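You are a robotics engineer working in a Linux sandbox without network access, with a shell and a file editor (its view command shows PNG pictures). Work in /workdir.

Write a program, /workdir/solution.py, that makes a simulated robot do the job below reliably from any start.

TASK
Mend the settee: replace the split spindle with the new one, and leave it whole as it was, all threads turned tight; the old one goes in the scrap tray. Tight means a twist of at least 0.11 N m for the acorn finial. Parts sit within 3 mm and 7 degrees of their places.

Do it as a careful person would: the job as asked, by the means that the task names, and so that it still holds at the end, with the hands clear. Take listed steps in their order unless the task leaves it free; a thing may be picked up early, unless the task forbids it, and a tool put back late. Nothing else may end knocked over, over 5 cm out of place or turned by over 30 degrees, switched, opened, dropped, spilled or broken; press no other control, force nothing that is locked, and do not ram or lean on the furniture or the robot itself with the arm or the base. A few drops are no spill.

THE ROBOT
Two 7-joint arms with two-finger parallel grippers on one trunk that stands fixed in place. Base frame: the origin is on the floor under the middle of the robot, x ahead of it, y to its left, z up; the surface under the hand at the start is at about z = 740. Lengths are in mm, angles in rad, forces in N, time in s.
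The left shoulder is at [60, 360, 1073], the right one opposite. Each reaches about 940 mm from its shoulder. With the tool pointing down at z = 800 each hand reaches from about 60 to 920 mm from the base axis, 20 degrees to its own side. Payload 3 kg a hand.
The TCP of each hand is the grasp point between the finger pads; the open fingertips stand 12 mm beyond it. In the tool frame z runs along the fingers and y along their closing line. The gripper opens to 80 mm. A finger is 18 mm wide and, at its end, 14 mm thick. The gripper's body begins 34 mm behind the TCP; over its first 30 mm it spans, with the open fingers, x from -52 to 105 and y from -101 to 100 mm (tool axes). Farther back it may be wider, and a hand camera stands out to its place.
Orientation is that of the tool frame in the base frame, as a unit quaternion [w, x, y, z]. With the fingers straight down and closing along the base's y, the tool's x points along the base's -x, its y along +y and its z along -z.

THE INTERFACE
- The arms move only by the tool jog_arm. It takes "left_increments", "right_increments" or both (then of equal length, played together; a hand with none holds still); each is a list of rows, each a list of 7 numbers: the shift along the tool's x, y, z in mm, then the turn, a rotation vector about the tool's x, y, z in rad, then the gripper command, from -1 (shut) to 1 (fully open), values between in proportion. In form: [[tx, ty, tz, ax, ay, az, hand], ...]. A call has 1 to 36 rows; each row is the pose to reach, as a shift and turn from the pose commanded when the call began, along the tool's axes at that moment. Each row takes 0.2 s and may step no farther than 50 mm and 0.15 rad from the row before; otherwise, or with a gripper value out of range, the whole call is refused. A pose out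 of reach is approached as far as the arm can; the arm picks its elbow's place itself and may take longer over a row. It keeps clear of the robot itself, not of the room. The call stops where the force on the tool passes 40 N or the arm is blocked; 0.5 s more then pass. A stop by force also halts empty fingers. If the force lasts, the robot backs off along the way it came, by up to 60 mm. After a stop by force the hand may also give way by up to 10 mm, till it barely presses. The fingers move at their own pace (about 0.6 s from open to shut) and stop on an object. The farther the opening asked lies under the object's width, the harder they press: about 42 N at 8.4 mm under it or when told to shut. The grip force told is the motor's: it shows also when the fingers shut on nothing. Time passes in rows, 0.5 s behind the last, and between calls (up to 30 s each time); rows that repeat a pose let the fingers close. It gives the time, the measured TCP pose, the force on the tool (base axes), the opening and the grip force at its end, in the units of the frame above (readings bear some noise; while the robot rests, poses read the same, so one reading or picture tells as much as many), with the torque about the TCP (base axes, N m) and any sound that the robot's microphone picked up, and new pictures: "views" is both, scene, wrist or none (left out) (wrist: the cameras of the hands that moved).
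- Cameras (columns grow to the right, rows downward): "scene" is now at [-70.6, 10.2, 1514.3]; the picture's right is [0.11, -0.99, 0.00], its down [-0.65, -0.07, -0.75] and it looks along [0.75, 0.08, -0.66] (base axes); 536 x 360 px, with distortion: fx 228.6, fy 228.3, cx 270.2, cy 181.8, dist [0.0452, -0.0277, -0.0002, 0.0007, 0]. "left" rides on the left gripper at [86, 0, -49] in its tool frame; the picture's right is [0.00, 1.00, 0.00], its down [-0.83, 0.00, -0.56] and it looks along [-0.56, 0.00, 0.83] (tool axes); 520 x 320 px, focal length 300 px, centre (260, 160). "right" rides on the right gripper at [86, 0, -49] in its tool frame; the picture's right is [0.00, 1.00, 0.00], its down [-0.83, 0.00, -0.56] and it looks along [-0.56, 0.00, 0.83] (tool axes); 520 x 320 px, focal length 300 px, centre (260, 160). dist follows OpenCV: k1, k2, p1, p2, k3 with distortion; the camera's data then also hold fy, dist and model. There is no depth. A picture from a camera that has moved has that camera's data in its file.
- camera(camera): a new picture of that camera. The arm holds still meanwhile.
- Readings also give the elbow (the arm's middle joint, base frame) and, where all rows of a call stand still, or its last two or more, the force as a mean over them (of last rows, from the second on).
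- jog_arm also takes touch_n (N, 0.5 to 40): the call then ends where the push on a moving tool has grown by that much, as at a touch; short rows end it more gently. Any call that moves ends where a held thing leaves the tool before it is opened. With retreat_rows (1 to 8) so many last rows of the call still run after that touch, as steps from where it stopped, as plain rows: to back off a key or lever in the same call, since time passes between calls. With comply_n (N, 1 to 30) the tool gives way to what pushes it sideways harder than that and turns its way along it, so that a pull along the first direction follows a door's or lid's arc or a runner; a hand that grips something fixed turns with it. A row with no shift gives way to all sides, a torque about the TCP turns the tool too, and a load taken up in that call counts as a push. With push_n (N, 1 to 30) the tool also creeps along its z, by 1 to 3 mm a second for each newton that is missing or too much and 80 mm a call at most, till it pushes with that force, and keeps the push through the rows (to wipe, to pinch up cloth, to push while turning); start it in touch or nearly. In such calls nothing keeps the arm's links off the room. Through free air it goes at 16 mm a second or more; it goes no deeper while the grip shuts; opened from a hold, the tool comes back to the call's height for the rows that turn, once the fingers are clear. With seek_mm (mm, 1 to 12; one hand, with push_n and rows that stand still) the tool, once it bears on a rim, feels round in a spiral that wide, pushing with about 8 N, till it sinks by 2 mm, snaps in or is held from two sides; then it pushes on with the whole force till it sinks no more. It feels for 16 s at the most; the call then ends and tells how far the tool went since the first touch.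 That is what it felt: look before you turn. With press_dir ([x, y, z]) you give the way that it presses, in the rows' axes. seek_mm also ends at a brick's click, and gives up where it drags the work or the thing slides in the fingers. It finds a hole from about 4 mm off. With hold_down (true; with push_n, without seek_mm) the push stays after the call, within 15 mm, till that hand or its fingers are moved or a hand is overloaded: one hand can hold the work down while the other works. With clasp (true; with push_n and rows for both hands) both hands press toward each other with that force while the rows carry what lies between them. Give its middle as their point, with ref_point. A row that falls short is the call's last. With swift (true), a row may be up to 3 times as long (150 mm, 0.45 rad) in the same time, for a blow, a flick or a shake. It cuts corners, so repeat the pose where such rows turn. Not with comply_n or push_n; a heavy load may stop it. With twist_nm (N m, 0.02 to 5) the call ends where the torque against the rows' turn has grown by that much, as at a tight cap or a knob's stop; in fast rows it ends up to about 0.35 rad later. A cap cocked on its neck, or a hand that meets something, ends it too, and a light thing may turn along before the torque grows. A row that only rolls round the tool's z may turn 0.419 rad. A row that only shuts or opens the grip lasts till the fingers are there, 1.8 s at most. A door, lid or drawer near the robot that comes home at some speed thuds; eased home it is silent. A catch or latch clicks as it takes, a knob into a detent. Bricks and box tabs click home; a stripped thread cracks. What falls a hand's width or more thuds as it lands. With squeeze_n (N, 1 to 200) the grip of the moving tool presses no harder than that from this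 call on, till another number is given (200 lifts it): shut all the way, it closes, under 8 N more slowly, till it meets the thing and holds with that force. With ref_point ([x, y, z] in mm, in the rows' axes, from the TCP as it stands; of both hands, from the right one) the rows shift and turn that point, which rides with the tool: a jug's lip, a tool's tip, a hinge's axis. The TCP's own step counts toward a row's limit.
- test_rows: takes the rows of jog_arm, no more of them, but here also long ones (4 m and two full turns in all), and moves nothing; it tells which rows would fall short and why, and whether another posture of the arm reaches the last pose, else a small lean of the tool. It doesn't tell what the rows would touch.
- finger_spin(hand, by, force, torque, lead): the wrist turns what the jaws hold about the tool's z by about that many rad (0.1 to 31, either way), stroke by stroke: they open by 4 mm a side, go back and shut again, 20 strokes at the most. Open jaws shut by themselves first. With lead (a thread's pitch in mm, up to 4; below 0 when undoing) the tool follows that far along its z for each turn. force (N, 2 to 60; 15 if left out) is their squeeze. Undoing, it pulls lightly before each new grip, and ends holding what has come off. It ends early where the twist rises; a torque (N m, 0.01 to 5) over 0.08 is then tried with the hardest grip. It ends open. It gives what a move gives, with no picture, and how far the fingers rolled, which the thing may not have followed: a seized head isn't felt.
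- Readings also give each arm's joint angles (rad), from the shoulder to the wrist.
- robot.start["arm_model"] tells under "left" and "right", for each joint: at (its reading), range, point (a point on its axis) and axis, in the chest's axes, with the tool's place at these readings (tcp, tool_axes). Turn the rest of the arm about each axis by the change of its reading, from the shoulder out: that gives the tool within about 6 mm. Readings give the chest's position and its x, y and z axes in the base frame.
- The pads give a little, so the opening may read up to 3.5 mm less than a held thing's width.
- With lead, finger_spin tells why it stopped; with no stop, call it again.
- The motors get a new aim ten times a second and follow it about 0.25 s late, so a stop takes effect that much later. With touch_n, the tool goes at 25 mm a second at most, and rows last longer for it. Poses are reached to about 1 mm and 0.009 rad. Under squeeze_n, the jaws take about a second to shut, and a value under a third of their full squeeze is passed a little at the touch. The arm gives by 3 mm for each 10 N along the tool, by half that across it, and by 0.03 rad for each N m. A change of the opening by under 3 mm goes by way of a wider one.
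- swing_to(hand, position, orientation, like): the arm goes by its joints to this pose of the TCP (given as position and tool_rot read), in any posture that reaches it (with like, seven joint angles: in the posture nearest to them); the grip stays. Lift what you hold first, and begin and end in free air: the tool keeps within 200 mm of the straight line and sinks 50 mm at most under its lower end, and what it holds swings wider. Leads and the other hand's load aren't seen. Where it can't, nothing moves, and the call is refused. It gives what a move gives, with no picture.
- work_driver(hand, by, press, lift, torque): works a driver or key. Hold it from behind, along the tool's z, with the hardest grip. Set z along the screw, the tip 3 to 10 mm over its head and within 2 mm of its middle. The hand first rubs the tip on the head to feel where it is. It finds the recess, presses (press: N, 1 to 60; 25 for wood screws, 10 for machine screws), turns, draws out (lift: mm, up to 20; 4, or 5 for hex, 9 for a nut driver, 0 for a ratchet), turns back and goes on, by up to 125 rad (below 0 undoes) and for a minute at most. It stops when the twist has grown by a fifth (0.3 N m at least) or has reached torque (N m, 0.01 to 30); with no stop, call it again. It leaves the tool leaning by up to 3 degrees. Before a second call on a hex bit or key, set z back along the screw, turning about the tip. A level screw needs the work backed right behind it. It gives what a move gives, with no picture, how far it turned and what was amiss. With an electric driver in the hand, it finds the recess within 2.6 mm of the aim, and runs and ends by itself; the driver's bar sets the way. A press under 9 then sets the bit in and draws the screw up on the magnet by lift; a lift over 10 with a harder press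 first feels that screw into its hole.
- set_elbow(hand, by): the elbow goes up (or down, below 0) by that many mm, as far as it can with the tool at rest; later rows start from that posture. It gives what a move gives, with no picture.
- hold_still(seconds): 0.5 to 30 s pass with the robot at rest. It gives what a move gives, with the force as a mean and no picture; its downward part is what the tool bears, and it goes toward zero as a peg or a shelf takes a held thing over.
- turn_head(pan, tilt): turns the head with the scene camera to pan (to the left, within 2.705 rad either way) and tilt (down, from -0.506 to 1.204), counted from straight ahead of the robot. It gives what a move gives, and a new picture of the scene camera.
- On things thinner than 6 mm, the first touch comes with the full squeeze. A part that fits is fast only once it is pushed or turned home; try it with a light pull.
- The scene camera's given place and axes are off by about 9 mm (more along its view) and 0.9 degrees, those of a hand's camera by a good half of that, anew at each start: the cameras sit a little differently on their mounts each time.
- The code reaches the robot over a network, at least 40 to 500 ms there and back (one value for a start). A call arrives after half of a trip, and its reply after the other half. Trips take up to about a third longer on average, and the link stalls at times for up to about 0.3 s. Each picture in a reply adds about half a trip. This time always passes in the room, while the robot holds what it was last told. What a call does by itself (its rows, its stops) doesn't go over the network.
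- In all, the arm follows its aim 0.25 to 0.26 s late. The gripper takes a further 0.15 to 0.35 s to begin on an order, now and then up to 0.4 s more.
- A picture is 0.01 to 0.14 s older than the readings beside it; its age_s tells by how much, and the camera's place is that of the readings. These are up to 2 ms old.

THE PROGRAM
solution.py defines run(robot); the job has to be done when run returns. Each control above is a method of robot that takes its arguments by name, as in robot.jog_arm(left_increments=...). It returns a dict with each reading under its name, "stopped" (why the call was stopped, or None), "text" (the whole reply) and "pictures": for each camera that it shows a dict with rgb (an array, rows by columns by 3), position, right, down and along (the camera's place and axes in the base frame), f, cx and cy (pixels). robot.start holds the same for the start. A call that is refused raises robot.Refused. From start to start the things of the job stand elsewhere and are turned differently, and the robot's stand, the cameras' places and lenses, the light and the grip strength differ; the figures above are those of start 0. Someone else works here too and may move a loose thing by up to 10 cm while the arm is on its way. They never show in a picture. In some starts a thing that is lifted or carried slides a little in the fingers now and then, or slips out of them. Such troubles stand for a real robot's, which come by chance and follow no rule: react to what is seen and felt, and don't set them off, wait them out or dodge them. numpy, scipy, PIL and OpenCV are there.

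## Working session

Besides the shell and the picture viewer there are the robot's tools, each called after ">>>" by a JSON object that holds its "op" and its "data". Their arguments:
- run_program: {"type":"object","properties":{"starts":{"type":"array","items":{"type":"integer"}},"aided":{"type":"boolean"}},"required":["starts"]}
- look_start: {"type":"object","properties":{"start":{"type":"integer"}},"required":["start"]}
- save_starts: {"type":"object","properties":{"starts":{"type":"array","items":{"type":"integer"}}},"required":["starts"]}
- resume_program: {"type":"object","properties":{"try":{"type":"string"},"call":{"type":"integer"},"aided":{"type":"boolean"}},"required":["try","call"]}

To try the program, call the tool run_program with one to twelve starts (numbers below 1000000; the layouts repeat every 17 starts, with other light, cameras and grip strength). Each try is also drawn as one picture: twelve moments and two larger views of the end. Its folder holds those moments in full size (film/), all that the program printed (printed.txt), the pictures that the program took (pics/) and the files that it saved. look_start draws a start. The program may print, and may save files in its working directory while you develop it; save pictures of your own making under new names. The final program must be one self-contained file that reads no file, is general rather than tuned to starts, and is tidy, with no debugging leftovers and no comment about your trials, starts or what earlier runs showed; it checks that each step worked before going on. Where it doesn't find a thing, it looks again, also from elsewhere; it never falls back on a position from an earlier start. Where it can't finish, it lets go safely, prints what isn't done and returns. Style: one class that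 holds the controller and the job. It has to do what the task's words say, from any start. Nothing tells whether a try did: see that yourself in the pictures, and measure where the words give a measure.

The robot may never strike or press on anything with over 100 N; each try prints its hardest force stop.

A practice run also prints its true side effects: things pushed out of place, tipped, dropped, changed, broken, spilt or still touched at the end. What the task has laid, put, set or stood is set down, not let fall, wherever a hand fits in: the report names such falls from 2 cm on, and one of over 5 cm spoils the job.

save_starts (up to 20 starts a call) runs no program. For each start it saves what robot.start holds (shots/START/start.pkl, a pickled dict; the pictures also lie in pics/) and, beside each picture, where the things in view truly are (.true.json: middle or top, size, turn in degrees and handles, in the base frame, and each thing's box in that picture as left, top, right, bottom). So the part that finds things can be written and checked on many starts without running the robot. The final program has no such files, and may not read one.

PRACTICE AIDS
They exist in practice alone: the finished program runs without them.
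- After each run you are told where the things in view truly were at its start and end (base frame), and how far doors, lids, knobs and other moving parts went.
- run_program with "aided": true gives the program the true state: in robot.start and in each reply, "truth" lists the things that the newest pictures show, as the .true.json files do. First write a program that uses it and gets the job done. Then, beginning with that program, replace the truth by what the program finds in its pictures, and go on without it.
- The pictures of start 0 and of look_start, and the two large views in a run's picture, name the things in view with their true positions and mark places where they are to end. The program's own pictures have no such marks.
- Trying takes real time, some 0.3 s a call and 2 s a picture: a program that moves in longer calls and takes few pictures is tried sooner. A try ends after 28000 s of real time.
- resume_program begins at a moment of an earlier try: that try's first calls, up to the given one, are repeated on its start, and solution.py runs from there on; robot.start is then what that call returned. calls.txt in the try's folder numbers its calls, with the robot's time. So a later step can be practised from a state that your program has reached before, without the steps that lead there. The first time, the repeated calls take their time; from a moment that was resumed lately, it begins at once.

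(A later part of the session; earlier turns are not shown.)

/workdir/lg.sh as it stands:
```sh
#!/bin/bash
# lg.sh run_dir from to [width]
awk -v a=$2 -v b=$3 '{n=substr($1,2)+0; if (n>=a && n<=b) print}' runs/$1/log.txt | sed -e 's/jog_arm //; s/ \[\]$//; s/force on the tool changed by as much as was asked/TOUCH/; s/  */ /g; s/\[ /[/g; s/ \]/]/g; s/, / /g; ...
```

>>> {"op": "run_program", "data": {"starts": [17,18,19,20,21,23,24,25,27,29,30,32], "aided": true}}

```text
start 17: the program ran to its end; ended at 604 s after 309 calls; force stops 0; side effects: none; picture: runs/024_start17/film.png
truly, at the start (base frame, mm): settee seat middle [683.0, 82.0, 851.0], turned -59.0 degrees; long back rod middle [685.0, 156.0, 878.0], turned -59.0 degrees; long back rod middle [706.0, 120.0, 878.0], turned -59.0 degrees; long back rod middle [728.0, 84.0, 878.0], turned -59.0 degrees; long back rod middle [749.0, 48.0, 878.0], turned -59.0 degrees; spindle middle [595.0, 151.0, 847.0], turned -59.0 degrees; spindle middle [642.0, 327.0, 774.0], turned 174.0 degrees; arm rest middle [629.0, 172.0, 876.0], turned -59.0 degrees; post bobbin middle [663.0, 192.0, 907.0], turned -59.0 degrees; arm rest middle [737.0, -8.0, 876.0], turned -59.0 degrees; post bobbin middle [771.0, 12.0, 907.0], turned -59.0 degrees; crest rail middle [717.0, 102.0, 943.0], turned -59.0 degrees; acorn finial middle [663.0, 192.0, 972.0], turned -59.0 degrees; acorn finial middle [771.0, 12.0, 972.0], turned -59.0 degrees; split spindle middle [702.0, -29.0, 847.0], turned -59.0 degrees; doll scrap tray top [690.0, -150.0, 744.0], turned -90.0 degrees
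truly, at the end (base frame, mm): settee seat middle [666.0, 94.0, 851.0], turned -70.0 degrees; long back rod middle [682.0, 167.0, 878.0], turned -71.0 degrees; long back rod middle [697.0, 128.0, 878.0], turned -70.0 degrees; long back rod middle [711.0, 88.0, 878.0], turned -70.0 degrees; long back rod middle [726.0, 49.0, 878.0], turned -70.0 degrees; spindle middle [592.0, 179.0, 847.0], turned -70.0 degrees; spindle middle [666.0, -18.0, 847.0], turned -31.0 degrees; arm rest middle [630.0, 192.0, 876.0], turned -69.0 degrees; post bobbin middle [667.0, 207.0, 907.0], turned -70.0 degrees; arm rest middle [703.0, -4.0, 876.0], turned -70.0 degrees; post bobbin middle [740.0, 10.0, 907.0], turned -61.0 degrees; crest rail middle [704.0, 108.0, 943.0], turned -70.0 degrees; acorn finial middle [667.0, 207.0, 972.0], turned -66.0 degrees; acorn finial middle [740.0, 10.0, 972.0], turned 34.0 degrees; split spindle middle [681.0, -153.0, 754.0], turned 113.0 degrees; doll scrap tray top [691.0, -150.0, 744.0], turned -90.0 degrees
The settee is mended.
calls 309 pics 56 time 604.3

start 18: the program ran to its end; ended at 65 s after 38 calls; force stops 0; side effects: none; picture: runs/024_start18/film.png
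truly, at the start (base frame, mm): settee seat middle [646.0, 84.0, 851.0], turned -58.0 degrees; long back rod middle [646.0, 158.0, 878.0], turned -58.0 degrees; long back rod middle [668.0, 123.0, 878.0], turned -58.0 degrees; long back rod middle [691.0, 87.0, 878.0], turned -58.0 degrees; long back rod middle [713.0, 52.0, 878.0], turned -58.0 degrees; spindle middle [556.0, 151.0, 847.0], turned -58.0 degrees; spindle middle [453.0, 132.0, 774.0], turned -48.0 degrees; arm rest middle [590.0, 172.0, 876.0], turned -58.0 degrees; post bobbin middle [623.0, 194.0, 907.0], turned -58.0 degrees; arm rest middle [702.0, -5.0, 876.0], turned -58.0 degrees; post bobbin middle [736.0, 16.0, 907.0], turned -58.0 degrees; crest rail middle [680.0, 105.0, 943.0], turned -58.0 degrees; acorn finial middle [624.0, 194.0, 972.0], turned -58.0 degrees; acorn finial middle [736.0, 16.0, 972.0], turned -58.0 degrees; split spindle middle [668.0, -26.0, 847.0], turned -58.0 degrees; doll scrap tray top [590.0, -150.0, 744.0], turned -90.0 degrees
truly, at the end (base frame, mm): settee seat middle [646.0, 84.0, 851.0], turned -58.0 degrees; long back rod middle [646.0, 158.0, 878.0], turned -58.0 degrees; long back rod middle [668.0, 123.0, 878.0], turned -58.0 degrees; long back rod middle [691.0, 87.0, 878.0], turned -58.0 degrees; long back rod middle [713.0, 52.0, 878.0], turned -58.0 degrees; spindle middle [556.0, 151.0, 847.0], turned -58.0 degrees; spindle middle [453.0, 132.0, 774.0], turned -48.0 degrees; arm rest middle [590.0, 172.0, 876.0], turned -58.0 degrees; post bobbin middle [623.0, 194.0, 907.0], turned -58.0 degrees; arm rest middle [702.0, -5.0, 876.0], turned -58.0 degrees; post bobbin middle [736.0, 16.0, 907.0], turned -58.0 degrees; crest rail middle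 [680.0, 105.0, 943.0], turned -58.0 degrees; acorn finial middle [624.0, 194.0, 972.0], turned -58.0 degrees; acorn finial middle [736.0, 16.0, 972.0], turned -58.0 degrees; split spindle middle [668.0, -26.0, 847.0], turned -58.0 degrees; doll scrap tray top [590.0, -150.0, 744.0], turned -90.0 degrees
Trying to find the parts: what was seen is not the settee
Trying to find the parts: what was seen is not the settee
Trying to find the parts: what was seen is not the settee
Not done: find the parts; ease the far finial; take the near finial off; swing the arm rest aside; put the split spindle in the scrap tray; fit the new spindle; put the arm rest back; press the crest rail down; screw the near finial on; tighten the far finial; put the settee back; check the settee
calls 38 pics 18 time 64.5

start 19: the program ran to its end; ended at 514 s after 298 calls; force stops 0; side effects: none; picture: runs/024_start19/film.png
truly, at the start (base frame, mm): settee seat middle [661.0, 116.0, 851.0], turned -132.0 degrees; long back rod middle [733.0, 137.0, 878.0], turned -132.0 degrees; long back rod middle [705.0, 105.0, 878.0], turned -132.0 degrees; long back rod middle [677.0, 74.0, 878.0], turned -132.0 degrees; long back rod middle [649.0, 42.0, 878.0], turned -132.0 degrees; spindle middle [701.0, 221.0, 847.0], turned -132.0 degrees; spindle middle [497.0, 59.0, 774.0], turned -150.0 degrees; arm rest middle [731.0, 194.0, 876.0], turned -132.0 degrees; post bobbin middle [761.0, 168.0, 907.0], turned -132.0 degrees; arm rest middle [591.0, 38.0, 876.0], turned -132.0 degrees; post bobbin middle [621.0, 11.0, 907.0], turned -132.0 degrees; crest rail middle [691.0, 90.0, 943.0], turned -132.0 degrees; acorn finial middle [761.0, 168.0, 972.0], turned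 -132.0 degrees; acorn finial middle [621.0, 11.0, 972.0], turned -132.0 degrees; split spindle middle [561.0, 64.0, 847.0], turned -132.0 degrees; doll scrap tray top [590.0, -150.0, 744.0], turned -90.0 degrees
truly, at the end (base frame, mm): settee seat middle [664.0, 114.0, 851.0], turned -133.0 degrees; long back rod middle [736.0, 133.0, 878.0], turned -133.0 degrees; long back rod middle [708.0, 102.0, 878.0], turned -133.0 degrees; long back rod middle [679.0, 72.0, 878.0], turned -132.0 degrees; long back rod middle [650.0, 41.0, 878.0], turned -131.0 degrees; spindle middle [706.0, 218.0, 847.0], turned -135.0 degrees; spindle middle [563.0, 64.0, 847.0], turned -158.0 degrees; arm rest middle [736.0, 191.0, 876.0], turned -133.0 degrees; post bobbin middle [765.0, 164.0, 907.0], turned -136.0 degrees; arm rest middle [593.0, 37.0, 876.0], turned -133.0 degrees; post bobbin middle [622.0, 10.0, 907.0], turned -132.0 degrees; crest rail middle [693.0, 87.0, 943.0], turned -133.0 degrees; acorn finial middle [765.0, 164.0, 972.0], turned -133.0 degrees; acorn finial middle [622.0, 10.0, 972.0], turned -114.0 degrees; split spindle middle [601.0, -158.0, 753.0], turned -93.0 degrees; doll scrap tray top [590.0, -150.0, 744.0], turned -90.0 degrees
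The settee is mended.
calls 298 pics 50 time 514.4

start 20: the program ran to its end; ended at 569 s after 279 calls; force stops 0; side effects: none; picture: runs/024_start20/film.png
truly, at the start (base frame, mm): settee seat middle [412.0, 24.0, 851.0], turned -96.0 degrees; long back rod middle [458.0, 83.0, 878.0], turned -96.0 degrees; long back rod middle [454.0, 41.0, 878.0], turned -96.0 degrees; long back rod middle [450.0, -1.0, 878.0], turned -96.0 degrees; long back rod middle [445.0, -43.0, 878.0], turned -96.0 degrees; spindle middle [383.0, 133.0, 847.0], turned -96.0 degrees; spindle middle [675.0, -21.0, 774.0], turned -170.0 degrees; arm rest middle [423.0, 129.0, 876.0], turned -96.0 degrees; post bobbin middle [462.0, 125.0, 907.0], turned -96.0 degrees; arm rest middle [401.0, -80.0, 876.0], turned -96.0 degrees; post bobbin middle [441.0, -84.0, 907.0], turned -96.0 degrees; crest rail middle [452.0, 20.0, 943.0], turned -96.0 degrees; acorn finial middle [462.0, 125.0, 972.0], turned -96.0 degrees; acorn finial middle [441.0, -84.0, 972.0], turned -96.0 degrees; split spindle middle [361.0, -76.0, 847.0], turned -96.0 degrees; doll scrap tray top [667.0, -115.0, 744.0], turned 16.0 degrees
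truly, at the end (base frame, mm): settee seat middle [430.0, 32.0, 851.0], turned -110.0 degrees; long back rod middle [490.0, 77.0, 878.0], turned -110.0 degrees; long back rod middle [475.0, 38.0, 878.0], turned -110.0 degrees; long back rod middle [461.0, -1.0, 878.0], turned -110.0 degrees; long back rod middle [446.0, -41.0, 878.0], turned -110.0 degrees; spindle middle [429.0, 144.0, 847.0], turned -110.0 degrees; spindle middle [357.0, -53.0, 847.0], turned -64.0 degrees; arm rest middle [467.0, 130.0, 876.0], turned -110.0 degrees; post bobbin middle [504.0, 117.0, 907.0], turned -108.0 degrees; arm rest middle [394.0, -67.0, 876.0], turned -110.0 degrees; post bobbin middle [431.0, -80.0, 907.0], turned -106.0 degrees; crest rail middle [468.0, 18.0, 943.0], turned -110.0 degrees; acorn finial middle [504.0, 117.0, 972.0], turned -110.0 degrees; acorn finial middle [432.0, -80.0, 972.0], turned 154.0 degrees; split spindle middle [675.0, -126.0, 753.0], turned -161.0 degrees; doll scrap tray top [667.0, -114.0, 744.0], turned 16.0 degrees
The settee is mended.
calls 279 pics 53 time 569.1

start 21: the program ran to its end; ended at 144 s after 72 calls; force stops 0; side effects: none; picture: runs/024_start21/film.png
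truly, at the start (base frame, mm): settee seat middle [477.0, 6.0, 851.0], turned -90.0 degrees; long back rod middle [517.0, 68.0, 878.0], turned -90.0 degrees; long back rod middle [517.0, 26.0, 878.0], turned -90.0 degrees; long back rod middle [516.0, -16.0, 878.0], turned -90.0 degrees; long back rod middle [516.0, -58.0, 878.0], turned -90.0 degrees; spindle middle [437.0, 111.0, 847.0], turned -90.0 degrees; spindle middle [687.0, 78.0, 774.0], turned 32.0 degrees; arm rest middle [477.0, 111.0, 876.0], turned -90.0 degrees; post bobbin middle [517.0, 110.0, 907.0], turned -90.0 degrees; arm rest middle [476.0, -99.0, 876.0], turned -90.0 degrees; post bobbin middle [516.0, -100.0, 907.0], turned -90.0 degrees; crest rail middle [516.0, 5.0, 943.0], turned -90.0 degrees; acorn finial middle [517.0, 110.0, 972.0], turned -90.0 degrees; acorn finial middle [516.0, -100.0, 972.0], turned -90.0 degrees; split spindle middle [436.0, -99.0, 847.0], turned -90.0 degrees; doll scrap tray top [693.0, -96.0, 744.0], turned -31.0 degrees
truly, at the end (base frame, mm): settee seat middle [590.0, 24.0, 851.0], turned -30.0 degrees; long back rod middle [555.0, 90.0, 878.0], turned -30.0 degrees; long back rod middle [591.0, 69.0, 878.0], turned -30.0 degrees; long back rod middle [628.0, 48.0, 878.0], turned -30.0 degrees; long back rod middle [664.0, 27.0, 878.0], turned -30.0 degrees; spindle middle [479.0, 42.0, 847.0], turned -30.0 degrees; arm rest middle [499.0, 76.0, 876.0], turned -30.0 degrees; post bobbin middle [519.0, 111.0, 907.0], turned -30.0 degrees; arm rest middle [680.0, -29.0, 876.0], turned -30.0 degrees; post bobbin middle [701.0, 6.0, 907.0], turned -30.0 degrees; crest rail middle [610.0, 58.0, 943.0], turned -30.0 degrees; acorn finial middle [519.0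, 111.0, 974.0], turned 134.0 degrees; acorn finial middle [700.0, 6.0, 972.0], turned -30.0 degrees; split spindle middle [661.0, -63.0, 847.0], turned -30.0 degrees; doll scrap tray top [716.0, -105.0, 744.0], turned -35.0 degrees
Trying to ease the far finial: the left finial is not seen on its post
Trying to ease the far finial: the settee is not to be found
Trying to ease the far finial: the settee is not to be found
Not done: ease the far finial; take the near finial off; swing the arm rest aside; put the split spindle in the scrap tray; fit the new spindle; put the arm rest back; press the crest rail down; screw the near finial on; tighten the far finial; put the settee back; check the settee
calls 72 pics 24 time 143.8

start 23: the program ran to its end; ended at 772 s after 405 calls; force stops 0; side effects: none; picture: runs/024_start23/film.png
truly, at the start (base frame, mm): settee seat middle [665.0, -85.0, 851.0], turned -115.0 degrees; long back rod middle [728.0, -45.0, 878.0], turned -115.0 degrees; long back rod middle [710.0, -83.0, 878.0], turned -115.0 degrees; long back rod middle [693.0, -121.0, 878.0], turned -115.0 degrees; long back rod middle [675.0, -159.0, 878.0], turned -115.0 degrees; spindle middle [673.0, 27.0, 847.0], turned -115.0 degrees; spindle middle [520.0, -95.0, 774.0], turned -162.0 degrees; arm rest middle [710.0, 10.0, 876.0], turned -115.0 degrees; post bobbin middle [746.0, -7.0, 907.0], turned -115.0 degrees; arm rest middle [621.0, -180.0, 876.0], turned -115.0 degrees; post bobbin middle [657.0, -197.0, 907.0], turned -115.0 degrees; crest rail middle [701.0, -102.0, 943.0], turned -115.0 degrees; acorn finial middle [746.0, -7.0, 972.0], turned -115.0 degrees; acorn finial middle [657.0, -197.0, 972.0], turned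 -115.0 degrees; split spindle middle [585.0, -163.0, 847.0], turned -115.0 degrees; doll scrap tray top [682.0, -310.0, 744.0], turned 162.0 degrees
truly, at the end (base frame, mm): settee seat middle [729.0, -284.0, 851.0], turned 108.0 degrees; long back rod middle [711.0, -356.0, 878.0], turned 108.0 degrees; long back rod middle [698.0, -316.0, 878.0], turned 108.0 degrees; long back rod middle [685.0, -276.0, 878.0], turned 108.0 degrees; long back rod middle [672.0, -236.0, 878.0], turned 108.0 degrees; spindle middle [799.0, -372.0, 847.0], turned 108.0 degrees; spindle middle [735.0, -172.0, 847.0], turned 22.0 degrees; arm rest middle [762.0, -384.0, 876.0], turned 107.0 degrees; post bobbin middle [724.0, -396.0, 907.0], turned 103.0 degrees; arm rest middle [697.0, -184.0, 876.0], turned 108.0 degrees; post bobbin middle [659.0, -196.0, 907.0], turned 114.0 degrees; crest rail middle [691.0, -296.0, 943.0], turned 108.0 degrees; acorn finial middle [724.0, -396.0, 974.0], turned -29.0 degrees; acorn finial middle [659.0, -196.0, 972.0], turned -126.0 degrees; split spindle middle [688.0, -319.0, 754.0], turned -179.0 degrees; doll scrap tray top [682.0, -309.0, 744.0], turned 162.0 degrees
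Trying to fit the new spindle: it did not go into its hole
Trying to fit the new spindle: it did not go into its hole
Trying to screw the near finial on: it does not get tight
Trying to screw the near finial on: the settee is not to be found
Trying to screw the near finial on: the settee is not to be found
Not done: screw the near finial on; tighten the far finial; put the settee back; check the settee
calls 405 pics 60 time 771.8

start 24: the program ran to its end; ended at 518 s after 294 calls; force stops 0; side effects: none; picture: runs/024_start24/film.png
truly, at the start (base frame, mm): settee seat middle [629.0, 5.0, 851.0], turned -109.0 degrees; long back rod middle [687.0, 51.0, 878.0], turned -109.0 degrees; long back rod middle [673.0, 11.0, 878.0], turned -109.0 degrees; long back rod middle [660.0, -28.0, 878.0], turned -109.0 degrees; long back rod middle [646.0, -68.0, 878.0], turned -109.0 degrees; spindle middle [625.0, 117.0, 847.0], turned -109.0 degrees; spindle middle [654.0, 279.0, 774.0], turned -23.0 degrees; arm rest middle [663.0, 104.0, 876.0], turned -109.0 degrees; post bobbin middle [701.0, 91.0, 907.0], turned -109.0 degrees; arm rest middle [594.0, -95.0, 876.0], turned -109.0 degrees; post bobbin middle [632.0, -108.0, 907.0], turned -109.0 degrees; crest rail middle [666.0, -8.0, 943.0], turned -109.0 degrees; acorn finial middle [701.0, 91.0, 972.0], turned -109.0 degrees; acorn finial middle [632.0, -108.0, 972.0], turned -109.0 degrees; split spindle middle [557.0, -82.0, 847.0], turned -109.0 degrees; doll scrap tray top [674.0, -208.0, 744.0], turned 4.0 degrees
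truly, at the end (base frame, mm): settee seat middle [622.0, -10.0, 851.0], turned -104.0 degrees; long back rod middle [676.0, 41.0, 878.0], turned -102.0 degrees; long back rod middle [666.0, 0.0, 878.0], turned -103.0 degrees; long back rod middle [656.0, -40.0, 878.0], turned -103.0 degrees; long back rod middle [646.0, -81.0, 878.0], turned -103.0 degrees; spindle middle [608.0, 101.0, 847.0], turned -103.0 degrees; spindle middle [559.0, -103.0, 847.0], turned 156.0 degrees; arm rest middle [647.0, 92.0, 876.0], turned -104.0 degrees; post bobbin middle [686.0, 82.0, 907.0], turned -105.0 degrees; arm rest middle [597.0, -112.0, 876.0], turned -104.0 degrees; post bobbin middle [636.0, -122.0, 907.0], turned -99.0 degrees; crest rail middle [661.0, -20.0, 943.0], turned -104.0 degrees; acorn finial middle [686.0, 82.0, 972.0], turned -104.0 degrees; acorn finial middle [636.0, -122.0, 972.0], turned 41.0 degrees; split spindle middle [685.0, -217.0, 753.0], turned -177.0 degrees; doll scrap tray top [674.0, -208.0, 744.0], turned 4.0 degrees
The settee is mended.
calls 294 pics 53 time 517.6

start 25: the program ran to its end; ended at 620 s after 283 calls; force stops 0; side effects: none; picture: runs/024_start25/film.png
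truly, at the start (base frame, mm): settee seat middle [658.0, -44.0, 851.0], turned -93.0 degrees; long back rod middle [701.0, 17.0, 878.0], turned -93.0 degrees; long back rod middle [699.0, -25.0, 878.0], turned -93.0 degrees; long back rod middle [697.0, -67.0, 878.0], turned -93.0 degrees; long back rod middle [695.0, -109.0, 878.0], turned -93.0 degrees; spindle middle [624.0, 63.0, 847.0], turned -93.0 degrees; spindle middle [505.0, 232.0, 774.0], turned 131.0 degrees; arm rest middle [664.0, 61.0, 876.0], turned -93.0 degrees; post bobbin middle [704.0, 59.0, 907.0], turned -93.0 degrees; arm rest middle [652.0, -149.0, 876.0], turned -93.0 degrees; post bobbin middle [692.0, -151.0, 907.0], turned -93.0 degrees; crest rail middle [698.0, -46.0, 943.0], turned -93.0 degrees; acorn finial middle [704.0, 59.0, 972.0], turned -93.0 degrees; acorn finial middle [692.0, -151.0, 972.0], turned -93.0 degrees; split spindle middle [612.0, -147.0, 847.0], turned -93.0 degrees; doll scrap tray top [590.0, -250.0, 744.0], turned -90.0 degrees
truly, at the end (base frame, mm): settee seat middle [664.0, -44.0, 851.0], turned -93.0 degrees; long back rod middle [707.0, 17.0, 878.0], turned -92.0 degrees; long back rod middle [705.0, -26.0, 878.0], turned -92.0 degrees; long back rod middle [702.0, -67.0, 878.0], turned -92.0 degrees; long back rod middle [700.0, -109.0, 878.0], turned -92.0 degrees; spindle middle [629.0, 63.0, 847.0], turned -92.0 degrees; spindle middle [618.0, -147.0, 847.0], turned -40.0 degrees; arm rest middle [669.0, 61.0, 876.0], turned -93.0 degrees; post bobbin middle [709.0, 59.0, 907.0], turned -92.0 degrees; arm rest middle [658.0, -149.0, 876.0], turned -93.0 degrees; post bobbin middle [698.0, -151.0, 907.0], turned -87.0 degrees; crest rail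 middle [704.0, -46.0, 943.0], turned -93.0 degrees; acorn finial middle [709.0, 58.0, 972.0], turned -91.0 degrees; acorn finial middle [698.0, -151.0, 972.0], turned 167.0 degrees; split spindle middle [590.0, -256.0, 754.0], turned -176.0 degrees; doll scrap tray top [590.0, -249.0, 744.0], turned -90.0 degrees
The settee is mended.
calls 283 pics 53 time 619.7

start 27: the program ran to its end; ended at 673 s after 440 calls; force stops 0; side effects: none; picture: runs/024_start27/film.png
truly, at the start (base frame, mm): settee seat middle [705.0, -91.0, 851.0], turned -111.0 degrees; long back rod middle [764.0, -46.0, 878.0], turned -111.0 degrees; long back rod middle [749.0, -86.0, 878.0], turned -111.0 degrees; long back rod middle [734.0, -125.0, 878.0], turned -111.0 degrees; long back rod middle [719.0, -164.0, 878.0], turned -111.0 degrees; spindle middle [705.0, 21.0, 847.0], turned -111.0 degrees; spindle middle [508.0, 105.0, 774.0], turned -165.0 degrees; arm rest middle [742.0, 7.0, 876.0], turned -111.0 degrees; post bobbin middle [779.0, -7.0, 907.0], turned -111.0 degrees; arm rest middle [667.0, -189.0, 876.0], turned -111.0 degrees; post bobbin middle [704.0, -203.0, 907.0], turned -111.0 degrees; crest rail middle [742.0, -105.0, 943.0], turned -111.0 degrees; acorn finial middle [779.0, -7.0, 972.0], turned -111.0 degrees; acorn finial middle [705.0, -203.0, 972.0], turned -111.0 degrees; split spindle middle [630.0, -175.0, 847.0], turned -111.0 degrees; doll scrap tray top [485.0, -122.0, 744.0], turned -171.0 degrees
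truly, at the end (base frame, mm): settee seat middle [723.0, -79.0, 851.0], turned -124.0 degrees; long back rod middle [791.0, -50.0, 878.0], turned -126.0 degrees; long back rod middle [768.0, -85.0, 878.0], turned -125.0 degrees; long back rod middle [744.0, -119.0, 878.0], turned -123.0 degrees; long back rod middle [721.0, -154.0, 878.0], turned -125.0 degrees; spindle middle [749.0, 30.0, 847.0], turned -125.0 degrees; spindle middle [631.0, -144.0, 847.0], turned -46.0 degrees; arm rest middle [782.0, 8.0, 876.0], turned -125.0 degrees; post bobbin middle [815.0, -15.0, 907.0], turned -124.0 degrees; arm rest middle [664.0, -166.0, 876.0], turned -124.0 degrees; post bobbin middle [697.0, -188.0, 907.0], turned -111.0 degrees; crest rail middle [756.0, -102.0, 943.0], turned -124.0 degrees; acorn finial middle [815.0, -15.0, 974.0], turned 99.0 degrees; acorn finial middle [697.0, -188.0, 972.0], turned 178.0 degrees; split spindle middle [488.0, -120.0, 753.0], turned 2.0 degrees; doll scrap tray top [485.0, -122.0, 744.0], turned -171.0 degrees
Trying to take the near finial off: stopped (right hand): the held thing left the tool; the commanded pose is now the measured one
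Trying to fit the new spindle: it did not go into its hole
Trying to fit the new spindle: it did not go into its hole
Trying to tighten the far finial: no hand can get there
Trying to tighten the far finial: no hand can get there
Trying to tighten the far finial: no hand can get there
Not done: tighten the far finial; put the settee back; check the settee
calls 440 pics 73 time 672.5

start 29: the program ran to its end; ended at 560 s after 293 calls; force stops 0; side effects: none; picture: runs/024_start29/film.png
truly, at the start (base frame, mm): settee seat middle [717.0, 12.0, 851.0], turned -126.0 degrees; long back rod middle [787.0, 39.0, 878.0], turned -126.0 degrees; long back rod middle [762.0, 5.0, 878.0], turned -126.0 degrees; long back rod middle [737.0, -29.0, 878.0], turned -126.0 degrees; long back rod middle [713.0, -63.0, 878.0], turned -126.0 degrees; spindle middle [747.0, 120.0, 847.0], turned -126.0 degrees; spindle middle [654.0, 256.0, 774.0], turned 155.0 degrees; arm rest middle [779.0, 97.0, 876.0], turned -126.0 degrees; post bobbin middle [811.0, 73.0, 907.0], turned -126.0 degrees; arm rest middle [656.0, -73.0, 876.0], turned -126.0 degrees; post bobbin middle [688.0, -97.0, 907.0], turned -126.0 degrees; crest rail middle [750.0, -12.0, 943.0], turned -126.0 degrees; acorn finial middle [811.0, 73.0, 972.0], turned -126.0 degrees; acorn finial middle [688.0, -97.0, 972.0], turned -126.0 degrees; split spindle middle [623.0, -50.0, 847.0], turned -126.0 degrees; doll scrap tray top [588.0, -211.0, 744.0], turned -28.0 degrees
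truly, at the end (base frame, mm): settee seat middle [697.0, 21.0, 851.0], turned -117.0 degrees; long back rod middle [761.0, 59.0, 878.0], turned -118.0 degrees; long back rod middle [742.0, 22.0, 878.0], turned -116.0 degrees; long back rod middle [723.0, -15.0, 878.0], turned -117.0 degrees; long back rod middle [704.0, -53.0, 878.0], turned -117.0 degrees; spindle middle [710.0, 133.0, 847.0], turned -117.0 degrees; spindle middle [614.0, -54.0, 847.0], turned -116.0 degrees; arm rest middle [745.0, 115.0, 876.0], turned -117.0 degrees; post bobbin middle [781.0, 97.0, 907.0], turned -118.0 degrees; arm rest middle [649.0, -72.0, 876.0], turned -117.0 degrees; post bobbin middle [685.0, -90.0, 907.0], turned -108.0 degrees; crest rail middle [733.0, 3.0, 943.0], turned -117.0 degrees; acorn finial middle [781.0, 97.0, 972.0], turned -112.0 degrees; acorn finial middle [685.0, -90.0, 972.0], turned 129.0 degrees; split spindle middle [592.0, -215.0, 754.0], turned -157.0 degrees; doll scrap tray top [588.0, -210.0, 744.0], turned -28.0 degrees
The settee is mended.
calls 293 pics 56 time 559.4

start 30: the program ran to its end; ended at 636 s after 307 calls; force stops 0; side effects: none; picture: runs/024_start30/film.png
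truly, at the start (base frame, mm): settee seat middle [550.0, -47.0, 851.0], turned -85.0 degrees; long back rod middle [584.0, 19.0, 878.0], turned -85.0 degrees; long back rod middle [588.0, -23.0, 878.0], turned -85.0 degrees; long back rod middle [592.0, -64.0, 878.0], turned -85.0 degrees; long back rod middle [595.0, -106.0, 878.0], turned -85.0 degrees; spindle middle [501.0, 54.0, 847.0], turned -85.0 degrees; spindle middle [522.0, 210.0, 774.0], turned -139.0 degrees; arm rest middle [541.0, 58.0, 876.0], turned -85.0 degrees; post bobbin middle [581.0, 61.0, 907.0], turned -85.0 degrees; arm rest middle [559.0, -152.0, 876.0], turned -85.0 degrees; post bobbin middle [599.0, -148.0, 907.0], turned -85.0 degrees; crest rail middle [590.0, -43.0, 943.0], turned -85.0 degrees; acorn finial middle [581.0, 61.0, 972.0], turned -85.0 degrees; acorn finial middle [599.0, -148.0, 972.0], turned -85.0 degrees; split spindle middle [519.0, -155.0, 847.0], turned -85.0 degrees; doll scrap tray top [590.0, -300.0, 744.0], turned -90.0 degrees
truly, at the end (base frame, mm): settee seat middle [550.0, -49.0, 851.0], turned -84.0 degrees; long back rod middle [584.0, 18.0, 878.0], turned -85.0 degrees; long back rod middle [588.0, -24.0, 878.0], turned -86.0 degrees; long back rod middle [592.0, -66.0, 878.0], turned -86.0 degrees; long back rod middle [596.0, -108.0, 878.0], turned -86.0 degrees; spindle middle [500.0, 51.0, 847.0], turned -84.0 degrees; spindle middle [521.0, -157.0, 847.0], turned 42.0 degrees; arm rest middle [540.0, 55.0, 876.0], turned -85.0 degrees; post bobbin middle [580.0, 59.0, 907.0], turned -86.0 degrees; arm rest middle [560.0, -153.0, 876.0], turned -85.0 degrees; post bobbin middle [600.0, -149.0, 907.0], turned -74.0 degrees; crest rail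 middle [590.0, -45.0, 943.0], turned -84.0 degrees; acorn finial middle [580.0, 59.0, 972.0], turned -82.0 degrees; acorn finial middle [600.0, -150.0, 972.0], turned 0.0 degrees; split spindle middle [590.0, -299.0, 754.0], turned -90.0 degrees; doll scrap tray top [589.0, -300.0, 744.0], turned -90.0 degrees
The settee is mended.
calls 307 pics 53 time 636.1

start 32: the program ran to its end; ended at 548 s after 302 calls; force stops 0; side effects: none; picture: runs/024_start32/film.png
truly, at the start (base frame, mm): settee seat middle [718.0, 9.0, 851.0], turned -104.0 degrees; long back rod middle [772.0, 61.0, 878.0], turned -104.0 degrees; long back rod middle [762.0, 20.0, 878.0], turned -104.0 degrees; long back rod middle [751.0, -21.0, 878.0], turned -104.0 degrees; long back rod middle [741.0, -62.0, 878.0], turned -104.0 degrees; spindle middle [704.0, 121.0, 847.0], turned -104.0 degrees; spindle middle [474.0, 177.0, 774.0], turned -61.0 degrees; arm rest middle [743.0, 111.0, 876.0], turned -104.0 degrees; post bobbin middle [782.0, 102.0, 907.0], turned -104.0 degrees; arm rest middle [692.0, -93.0, 876.0], turned -104.0 degrees; post bobbin middle [731.0, -102.0, 907.0], turned -104.0 degrees; crest rail middle [756.0, 0.0, 943.0], turned -104.0 degrees; acorn finial middle [782.0, 102.0, 972.0], turned -104.0 degrees; acorn finial middle [731.0, -102.0, 972.0], turned -104.0 degrees; split spindle middle [654.0, -83.0, 847.0], turned -104.0 degrees; doll scrap tray top [499.0, -106.0, 744.0], turned -137.0 degrees
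truly, at the end (base frame, mm): settee seat middle [755.0, 6.0, 851.0], turned -109.0 degrees; long back rod middle [814.0, 52.0, 878.0], turned -109.0 degrees; long back rod middle [800.0, 12.0, 878.0], turned -110.0 degrees; long back rod middle [786.0, -27.0, 878.0], turned -109.0 degrees; long back rod middle [773.0, -67.0, 878.0], turned -110.0 degrees; spindle middle [753.0, 118.0, 847.0], turned -110.0 degrees; spindle middle [683.0, -80.0, 847.0], turned 101.0 degrees; arm rest middle [790.0, 105.0, 876.0], turned -110.0 degrees; post bobbin middle [828.0, 91.0, 907.0], turned -110.0 degrees; arm rest middle [721.0, -93.0, 876.0], turned -110.0 degrees; post bobbin middle [758.0, -107.0, 907.0], turned -102.0 degrees; crest rail middle [793.0, -8.0, 943.0], turned -109.0 degrees; acorn finial middle [828.0, 92.0, 974.0], turned 107.0 degrees; acorn finial middle [758.0, -107.0, 972.0], turned -15.0 degrees; split spindle middle [508.0, -112.0, 753.0], turned -131.0 degrees; doll scrap tray top [499.0, -106.0, 744.0], turned -137.0 degrees
Trying to screw the near finial on: the right finial is not where it was
Trying to tighten the far finial: no hand can get there
Trying to tighten the far finial: no hand can get there
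Trying to tighten the far finial: no hand can get there
Not done: tighten the far finial; put the settee back; check the settee
calls 302 pics 64 time 548.3
```

```bash
cd /workdir; ./lg.sh 024_start21 34 56 170; echo; grep -n "=====\|TROUBLE" runs/024_start23/log.txt | cut -c1-150; ./lg.sh 024_start23 140 190 190
```

```text
#36 t72 r1.4 search 2v blue 0.0s [(0.84 [686.0 77.0 773.0])]
#36 t72 r1.4 search 2v blue 0.0s [(0.58 [692.0 80.0 749.0])]
#36 t72 r1.4 refit 2v 0.3s settee 0.56 | new spindle [687.2 78. 773.5] m0.94/119
#36 t72 r1.4 refit 2v 0.4s settee 0.56 | new spindle [700.8 78.7 749.6] r[-1.8 90. 1.8] m0.17/152
#36 t72 r1.4 ===== find the parts state saved
#37 t74 r1.4 route 2 legs 0.1s
#40 t77 r1.5 refit 1v 0.5s settee 0.97 | settee [476.5 5.6 739.] r[-0. -0. -90.6] m0.91/50
#45 t84 r1.6 right [517.7 109.8 974.2] F [0.3 -0.6 0.5] T [-0.02 -0.03 0.01] op 48.0 w0.02 
#46 t88 r1.6 right [518.5 109.4 972.9] F [-2.0 -1.3 0.4] T [0.01 -0.03 -0.03] op 26.7 w2.43 
#47 t92 r2.6 right [517.3 109.6 973.8] F [-1.9 -1.1 1.3] T [-0.29 -0.35 -0.01] op 26.7 w-2.43 
#48 t96 r2.8 right [518.1 109.2 973.9] F [0.3 0.6 0.3] T [-0.02 0.0 -0.02] op 26.7 w2.30 
#49 t99 r3.6 right [518.5 110.1 975.0] F [-0.2 1.1 -1.1] T [0.02 -0.33 0.02] op 26.7 w-2.55 
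#53 t109 r3.9 refit 1v 0.3s settee 0.04 | settee [485.6 3.5 739.] r[0. 0. -86.8] m0.01/332
#53 t109 r3.9 search 1v blue 0.1s [(0.92 [562.0 12.0 739.0])]
#53 t109 r3.9 refit 1v 0.2s settee 0.15 | settee [566.2 8.4 739.] r[0. 0. -44.6] m0.16/305
#53 t109 r3.9 TROUBLE: RuntimeError('the left finial is not seen on its post') ['ease_far_finial' 'leave_finial']
#53 t109 r3.9 ===== TROUBLE state saved
#55 t115 r4.0 right [381.3 81.6 1115.3] F [0.5 -0.2 -0.1] T [0.0 -0.01 0.0] op 47.9 w1.95 

19:#35 t79 r1.5 ===== find the parts state saved
29:#52 t120 r4.2 ===== ease the far finial state saved
57:#91 t231 r12.6 ===== take the near finial off state saved
68:#113 t273 r13.9 ===== swing the arm rest aside state saved
86:#137 t314 r14.5 ===== put the split spindle in the scrap tray state saved
139:#195 t398 r16.2 TROUBLE: RuntimeError('it did not go into its hole') ['fit_new_spindle', 'feel_in']
140:#195 t398 r16.2 ===== TROUBLE state saved
192:#245 t470 r18.2 TROUBLE: RuntimeError('it did not go into its hole') ['fit_new_spindle', 'feel_in']
193:#245 t470 r18.2 ===== TROUBLE state saved
212:#266 t503 r19.1 ===== fit the new spindle state saved
224:#288 t544 r20.7 ===== put the arm rest back state saved
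234:#302 t572 r21.3 ===== press the crest rail down state saved
314:#386 t729 r36.9 TROUBLE: RuntimeError('it does not get tight') ['put_finial_on', 'turn_tight']
315:#386 t729 r36.9 ===== TROUBLE state saved
323:#394 t746 r37.2 TROUBLE: RuntimeError('the settee is not to be found') ['take_stock', 'review']
324:#394 t746 r37.2 ===== TROUBLE state saved
332:#402 t762 r37.4 TROUBLE: RuntimeError('the settee is not to be found') ['take_stock', 'review']
333:#402 t762 r37.4 ===== TROUBLE state saved
335:#404 t768 r37.5 ===== screw the near finial on FAILED state saved
336:#405 t772 r37.5 ===== take the hands clear state saved
#141 t325 r14.6 refit 1v 0.1s settee 0.93 | new spindle [520.2 -94.7 773.1] m0.93/129
#146 t333 r14.7 left [521.1 -94.9 779.6] F [-0.2 0.7 -0.2] T [-0.01 -0.01 -0.01] op 36.9 w-1.76 
#147 t334 r14.7 left [521.1 -94.7 779.3] F [0.0 -0.9 -0.5] T [-0.03 -0.04 0.01] op 18.0 w-1.76 
#148 t336 r14.7 left [520.6 -94.1 858.6] F [0.3 0.1 -0.3] T [0.01 -0.01 -0.06] op 18.0 w-1.73 
#150 t339 r14.8 left [585.4 -165.7 912.2] F [-0.2 -0.6 -0.9] T [0.0 0.01 -0.04] op 18.0 w-0.95 
#151 t339 r14.8 TRUE in hand spindle [2.3 -0.3 4.9] tilt 0 est [1.8 0. 6.] tilt 0.1
#151 t339 r14.8 refit 1v 0.2s settee 0.98 | new spindle [1.8 -0.1 6.3] r[0. -172.1 -0.7] m0.85/28 | settee [664.9 -85.8 739.] r[-0. -0. -114.4] m0.98/391
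#152 t342 r14.8 left [585.3 -165.4 873.1] F [0.1 0.4 0.3] T [-0.02 -0.01 0.02] op 18.0 w-0.96 
#153 t343 r14.9 left [586.5 -165.7 873.9] F [-0.2 -1.3 -0.1] T [0.01 -0.02 -0.01] op 18.0 w-0.95 
#154 t344 r14.9 left [585.4 -165.5 873.6] F [-0.4 0.9 0.5] T [-0.01 0.01 -0.02] op 18.0 w-0.96 
#155 t344 r14.9 TRUE in hand spindle [1.2 0.1 4.5] tilt 1 est [1.8 0. 6.3] tilt 0.3
#155 t344 r14.9 refit 1v 0.2s settee 0.98 | new spindle [1.6 0.2 6.5] r[0. -172.8 -0.7] m0.84/27 | settee [664.7 -85.8 739.] r[-0. -0. -114.4] m0.98/272
#156 t346 r14.9 left [585.6 -165.2 865.9] F [-0.7 -0.3 0.3] T [-0.02 0.0 0.01] op 18.0 w-0.95 
#157 t347 r14.9 left [585.5 -165.4 867.6] F [0.1 0.8 0.0] T [0.02 -0.02 -0.01] op 18.0 w-0.95 
#158 t348 r15.0 left [585.1 -166.2 866.2] F [0.1 -0.2 0.0] T [-0.02 0.01 0.0] op 18.0 w-0.96 
#159 t350 r15.0 left [585.4 -166.0 866.1] F [-0.1 -1.0 0.8] T [0.02 0.0 0.0] op 18.0 w-0.96 
#160 t352 r15.0 left [586.0 -165.8 859.6] F [-0.9 -0.8 0.5] T [-0.03 -0.04 -0.01] op 18.0 w-0.96 row 6 (left TOUCH
#161 t353 r15.1 left [585.7 -165.7 864.9] F [0.8 0.5 0.0] T [0.04 0.0 0.01] op 18.0 w-0.96 
#162 t354 r15.1 left [587.1 -165.2 867.4] F [-0.3 0.2 0.2] T [-0.02 -0.01 0.0] op 18.0 w-0.95 
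#163 t355 r15.1 left [588.1 -165.8 866.6] F [-0.2 -1.6 -0.3] T [0.02 -0.01 -0.02] op 18.0 w-0.96 
#164 t357 r15.1 left [588.3 -165.7 866.4] F [0.2 -0.2 0.1] T [0.02 0.01 0.03] op 18.0 w-0.95 
#165 t359 r15.2 left [587.4 -165.3 861.3] F [-1.5 -0.7 0.0] T [-0.02 0.03 0.0] op 18.0 w-0.95 row 5 (left TOUCH
#166 t360 r15.3 left [587.6 -164.9 865.8] F [-0.2 0.0 -0.6] T [0.0 0.01 0.01] op 18.0 w-0.95 
#167 t361 r15.3 left [584.7 -162.9 866.7] F [1.1 0.4 -0.2] T [0.0 -0.01 0.0] op 18.0 w-0.96 
#168 t362 r15.3 left [584.7 -162.8 866.5] F [0.9 0.2 0.0] T [-0.02 -0.01 -0.02] op 18.0 w-0.95 
#169 t363 r15.3 left [584.3 -163.9 866.2] F [-0.5 -0.2 0.6] T [0.02 0.01 0.01] op 18.0 w-0.95 
#170 t364 r15.4 left [584.0 -163.0 867.4] F [-0.3 0.1 -0.1] T [-0.01 -0.02 0.01] op 18.0 w-0.96 
#171 t366 r15.4 left [584.3 -163.9 861.1] F [0.3 -0.9 -0.5] T [-0.04 0.0 -0.03] op 18.0 w-0.97 row 6 (left TOUCH
#172 t368 r15.5 left [584.5 -163.7 865.3] F [0.3 -0.4 0.0] T [-0.01 0.02 0.04] op 18.0 w-0.97 
#173 t369 r15.5 left [583.7 -166.6 866.0] F [-0.4 -0.6 0.5] T [-0.01 -0.02 0.01] op 18.0 w-0.95 
#174 t370 r15.5 left [584.9 -168.0 866.0] F [-0.2 -0.4 1.0] T [-0.02 -0.01 -0.01] op 18.0 w-0.96 
#175 t371 r15.5 left [584.1 -167.8 867.6] F [0.3 0.7 0.1] T [0.01 -0.01 -0.01] op 18.0 w-0.97 
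#176 t372 r15.6 left [583.8 -167.8 866.3] F [1.0 0.3 -0.1] T [0.02 -0.01 0.05] op 18.0 w-0.96 
#177 t374 r15.6 left [584.7 -167.3 861.7] F [-0.2 0.1 0.3] T [-0.01 -0.01 -0.05] op 18.0 w-0.96 row 6 (left TOUCH
#178 t376 r15.7 left [583.7 -167.2 866.9] F [-0.2 0.7 -0.3] T [-0.04 0.01 -0.01] op 18.0 w-0.96 
#179 t377 r15.7 left [586.0 -163.7 867.5] F [-0.4 0.3 -0.6] T [-0.01 -0.01 0.01] op 18.0 w-0.96 
#180 t378 r15.7 left [586.9 -163.6 865.9] F [-0.7 1.5 -0.3] T [-0.03 0.02 0.03] op 18.0 w-0.96 
#181 t379 r15.8 left [586.7 -163.9 866.9] F [0.7 -0.1 0.7] T [-0.01 0.02 0.0] op 18.0 w-0.95 
#182 t380 r15.8 left [586.1 -163.4 866.6] F [1.0 0.0 0.4] T [0.02 0.03 -0.02] op 18.0 w-0.96 
#183 t382 r15.9 left [585.8 -164.2 861.0] F [0.5 -2.2 0.6] T [-0.05 -0.01 -0.02] op 18.0 w-0.96 row 6 (left TOUCH
#184 t384 r15.9 left [586.8 -162.1 866.3] F [-0.6 -0.7 0.2] T [0.02 0.0 0.02] op 18.0 w-0.96 
#185 t385 r16.0 left [584.0 -164.6 867.2] F [0.7 0.4 -0.3] T [0.02 -0.03 0.01] op 18.0 w-0.97 
#186 t386 r16.0 left [584.0 -164.4 865.8] F [1.3 -0.7 0.5] T [0.01 0.0 0.02] op 18.0 w-0.96 
#187 t387 r16.0 left [582.7 -165.4 867.1] F [0.1 -0.2 1.1] T [0.01 -0.01 0.0] op 18.0 w-0.96 
#188 t389 r16.1 left [583.5 -165.0 861.3] F [1.4 0.2 0.8] T [0.0 -0.06 0.01] op 18.0 w-0.96 row 6 (left TOUCH
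#189 t390 r16.1 left [582.2 -164.7 866.2] F [-0.2 -0.4 -0.7] T [0.01 0.01 0.04] op 18.0 w-0.95 
#190 t392 r16.1 left [585.7 -167.2 866.6] F [0.8 -0.6 0.7] T [-0.03 0.03 0.02] op 18.0 w-0.97 
```

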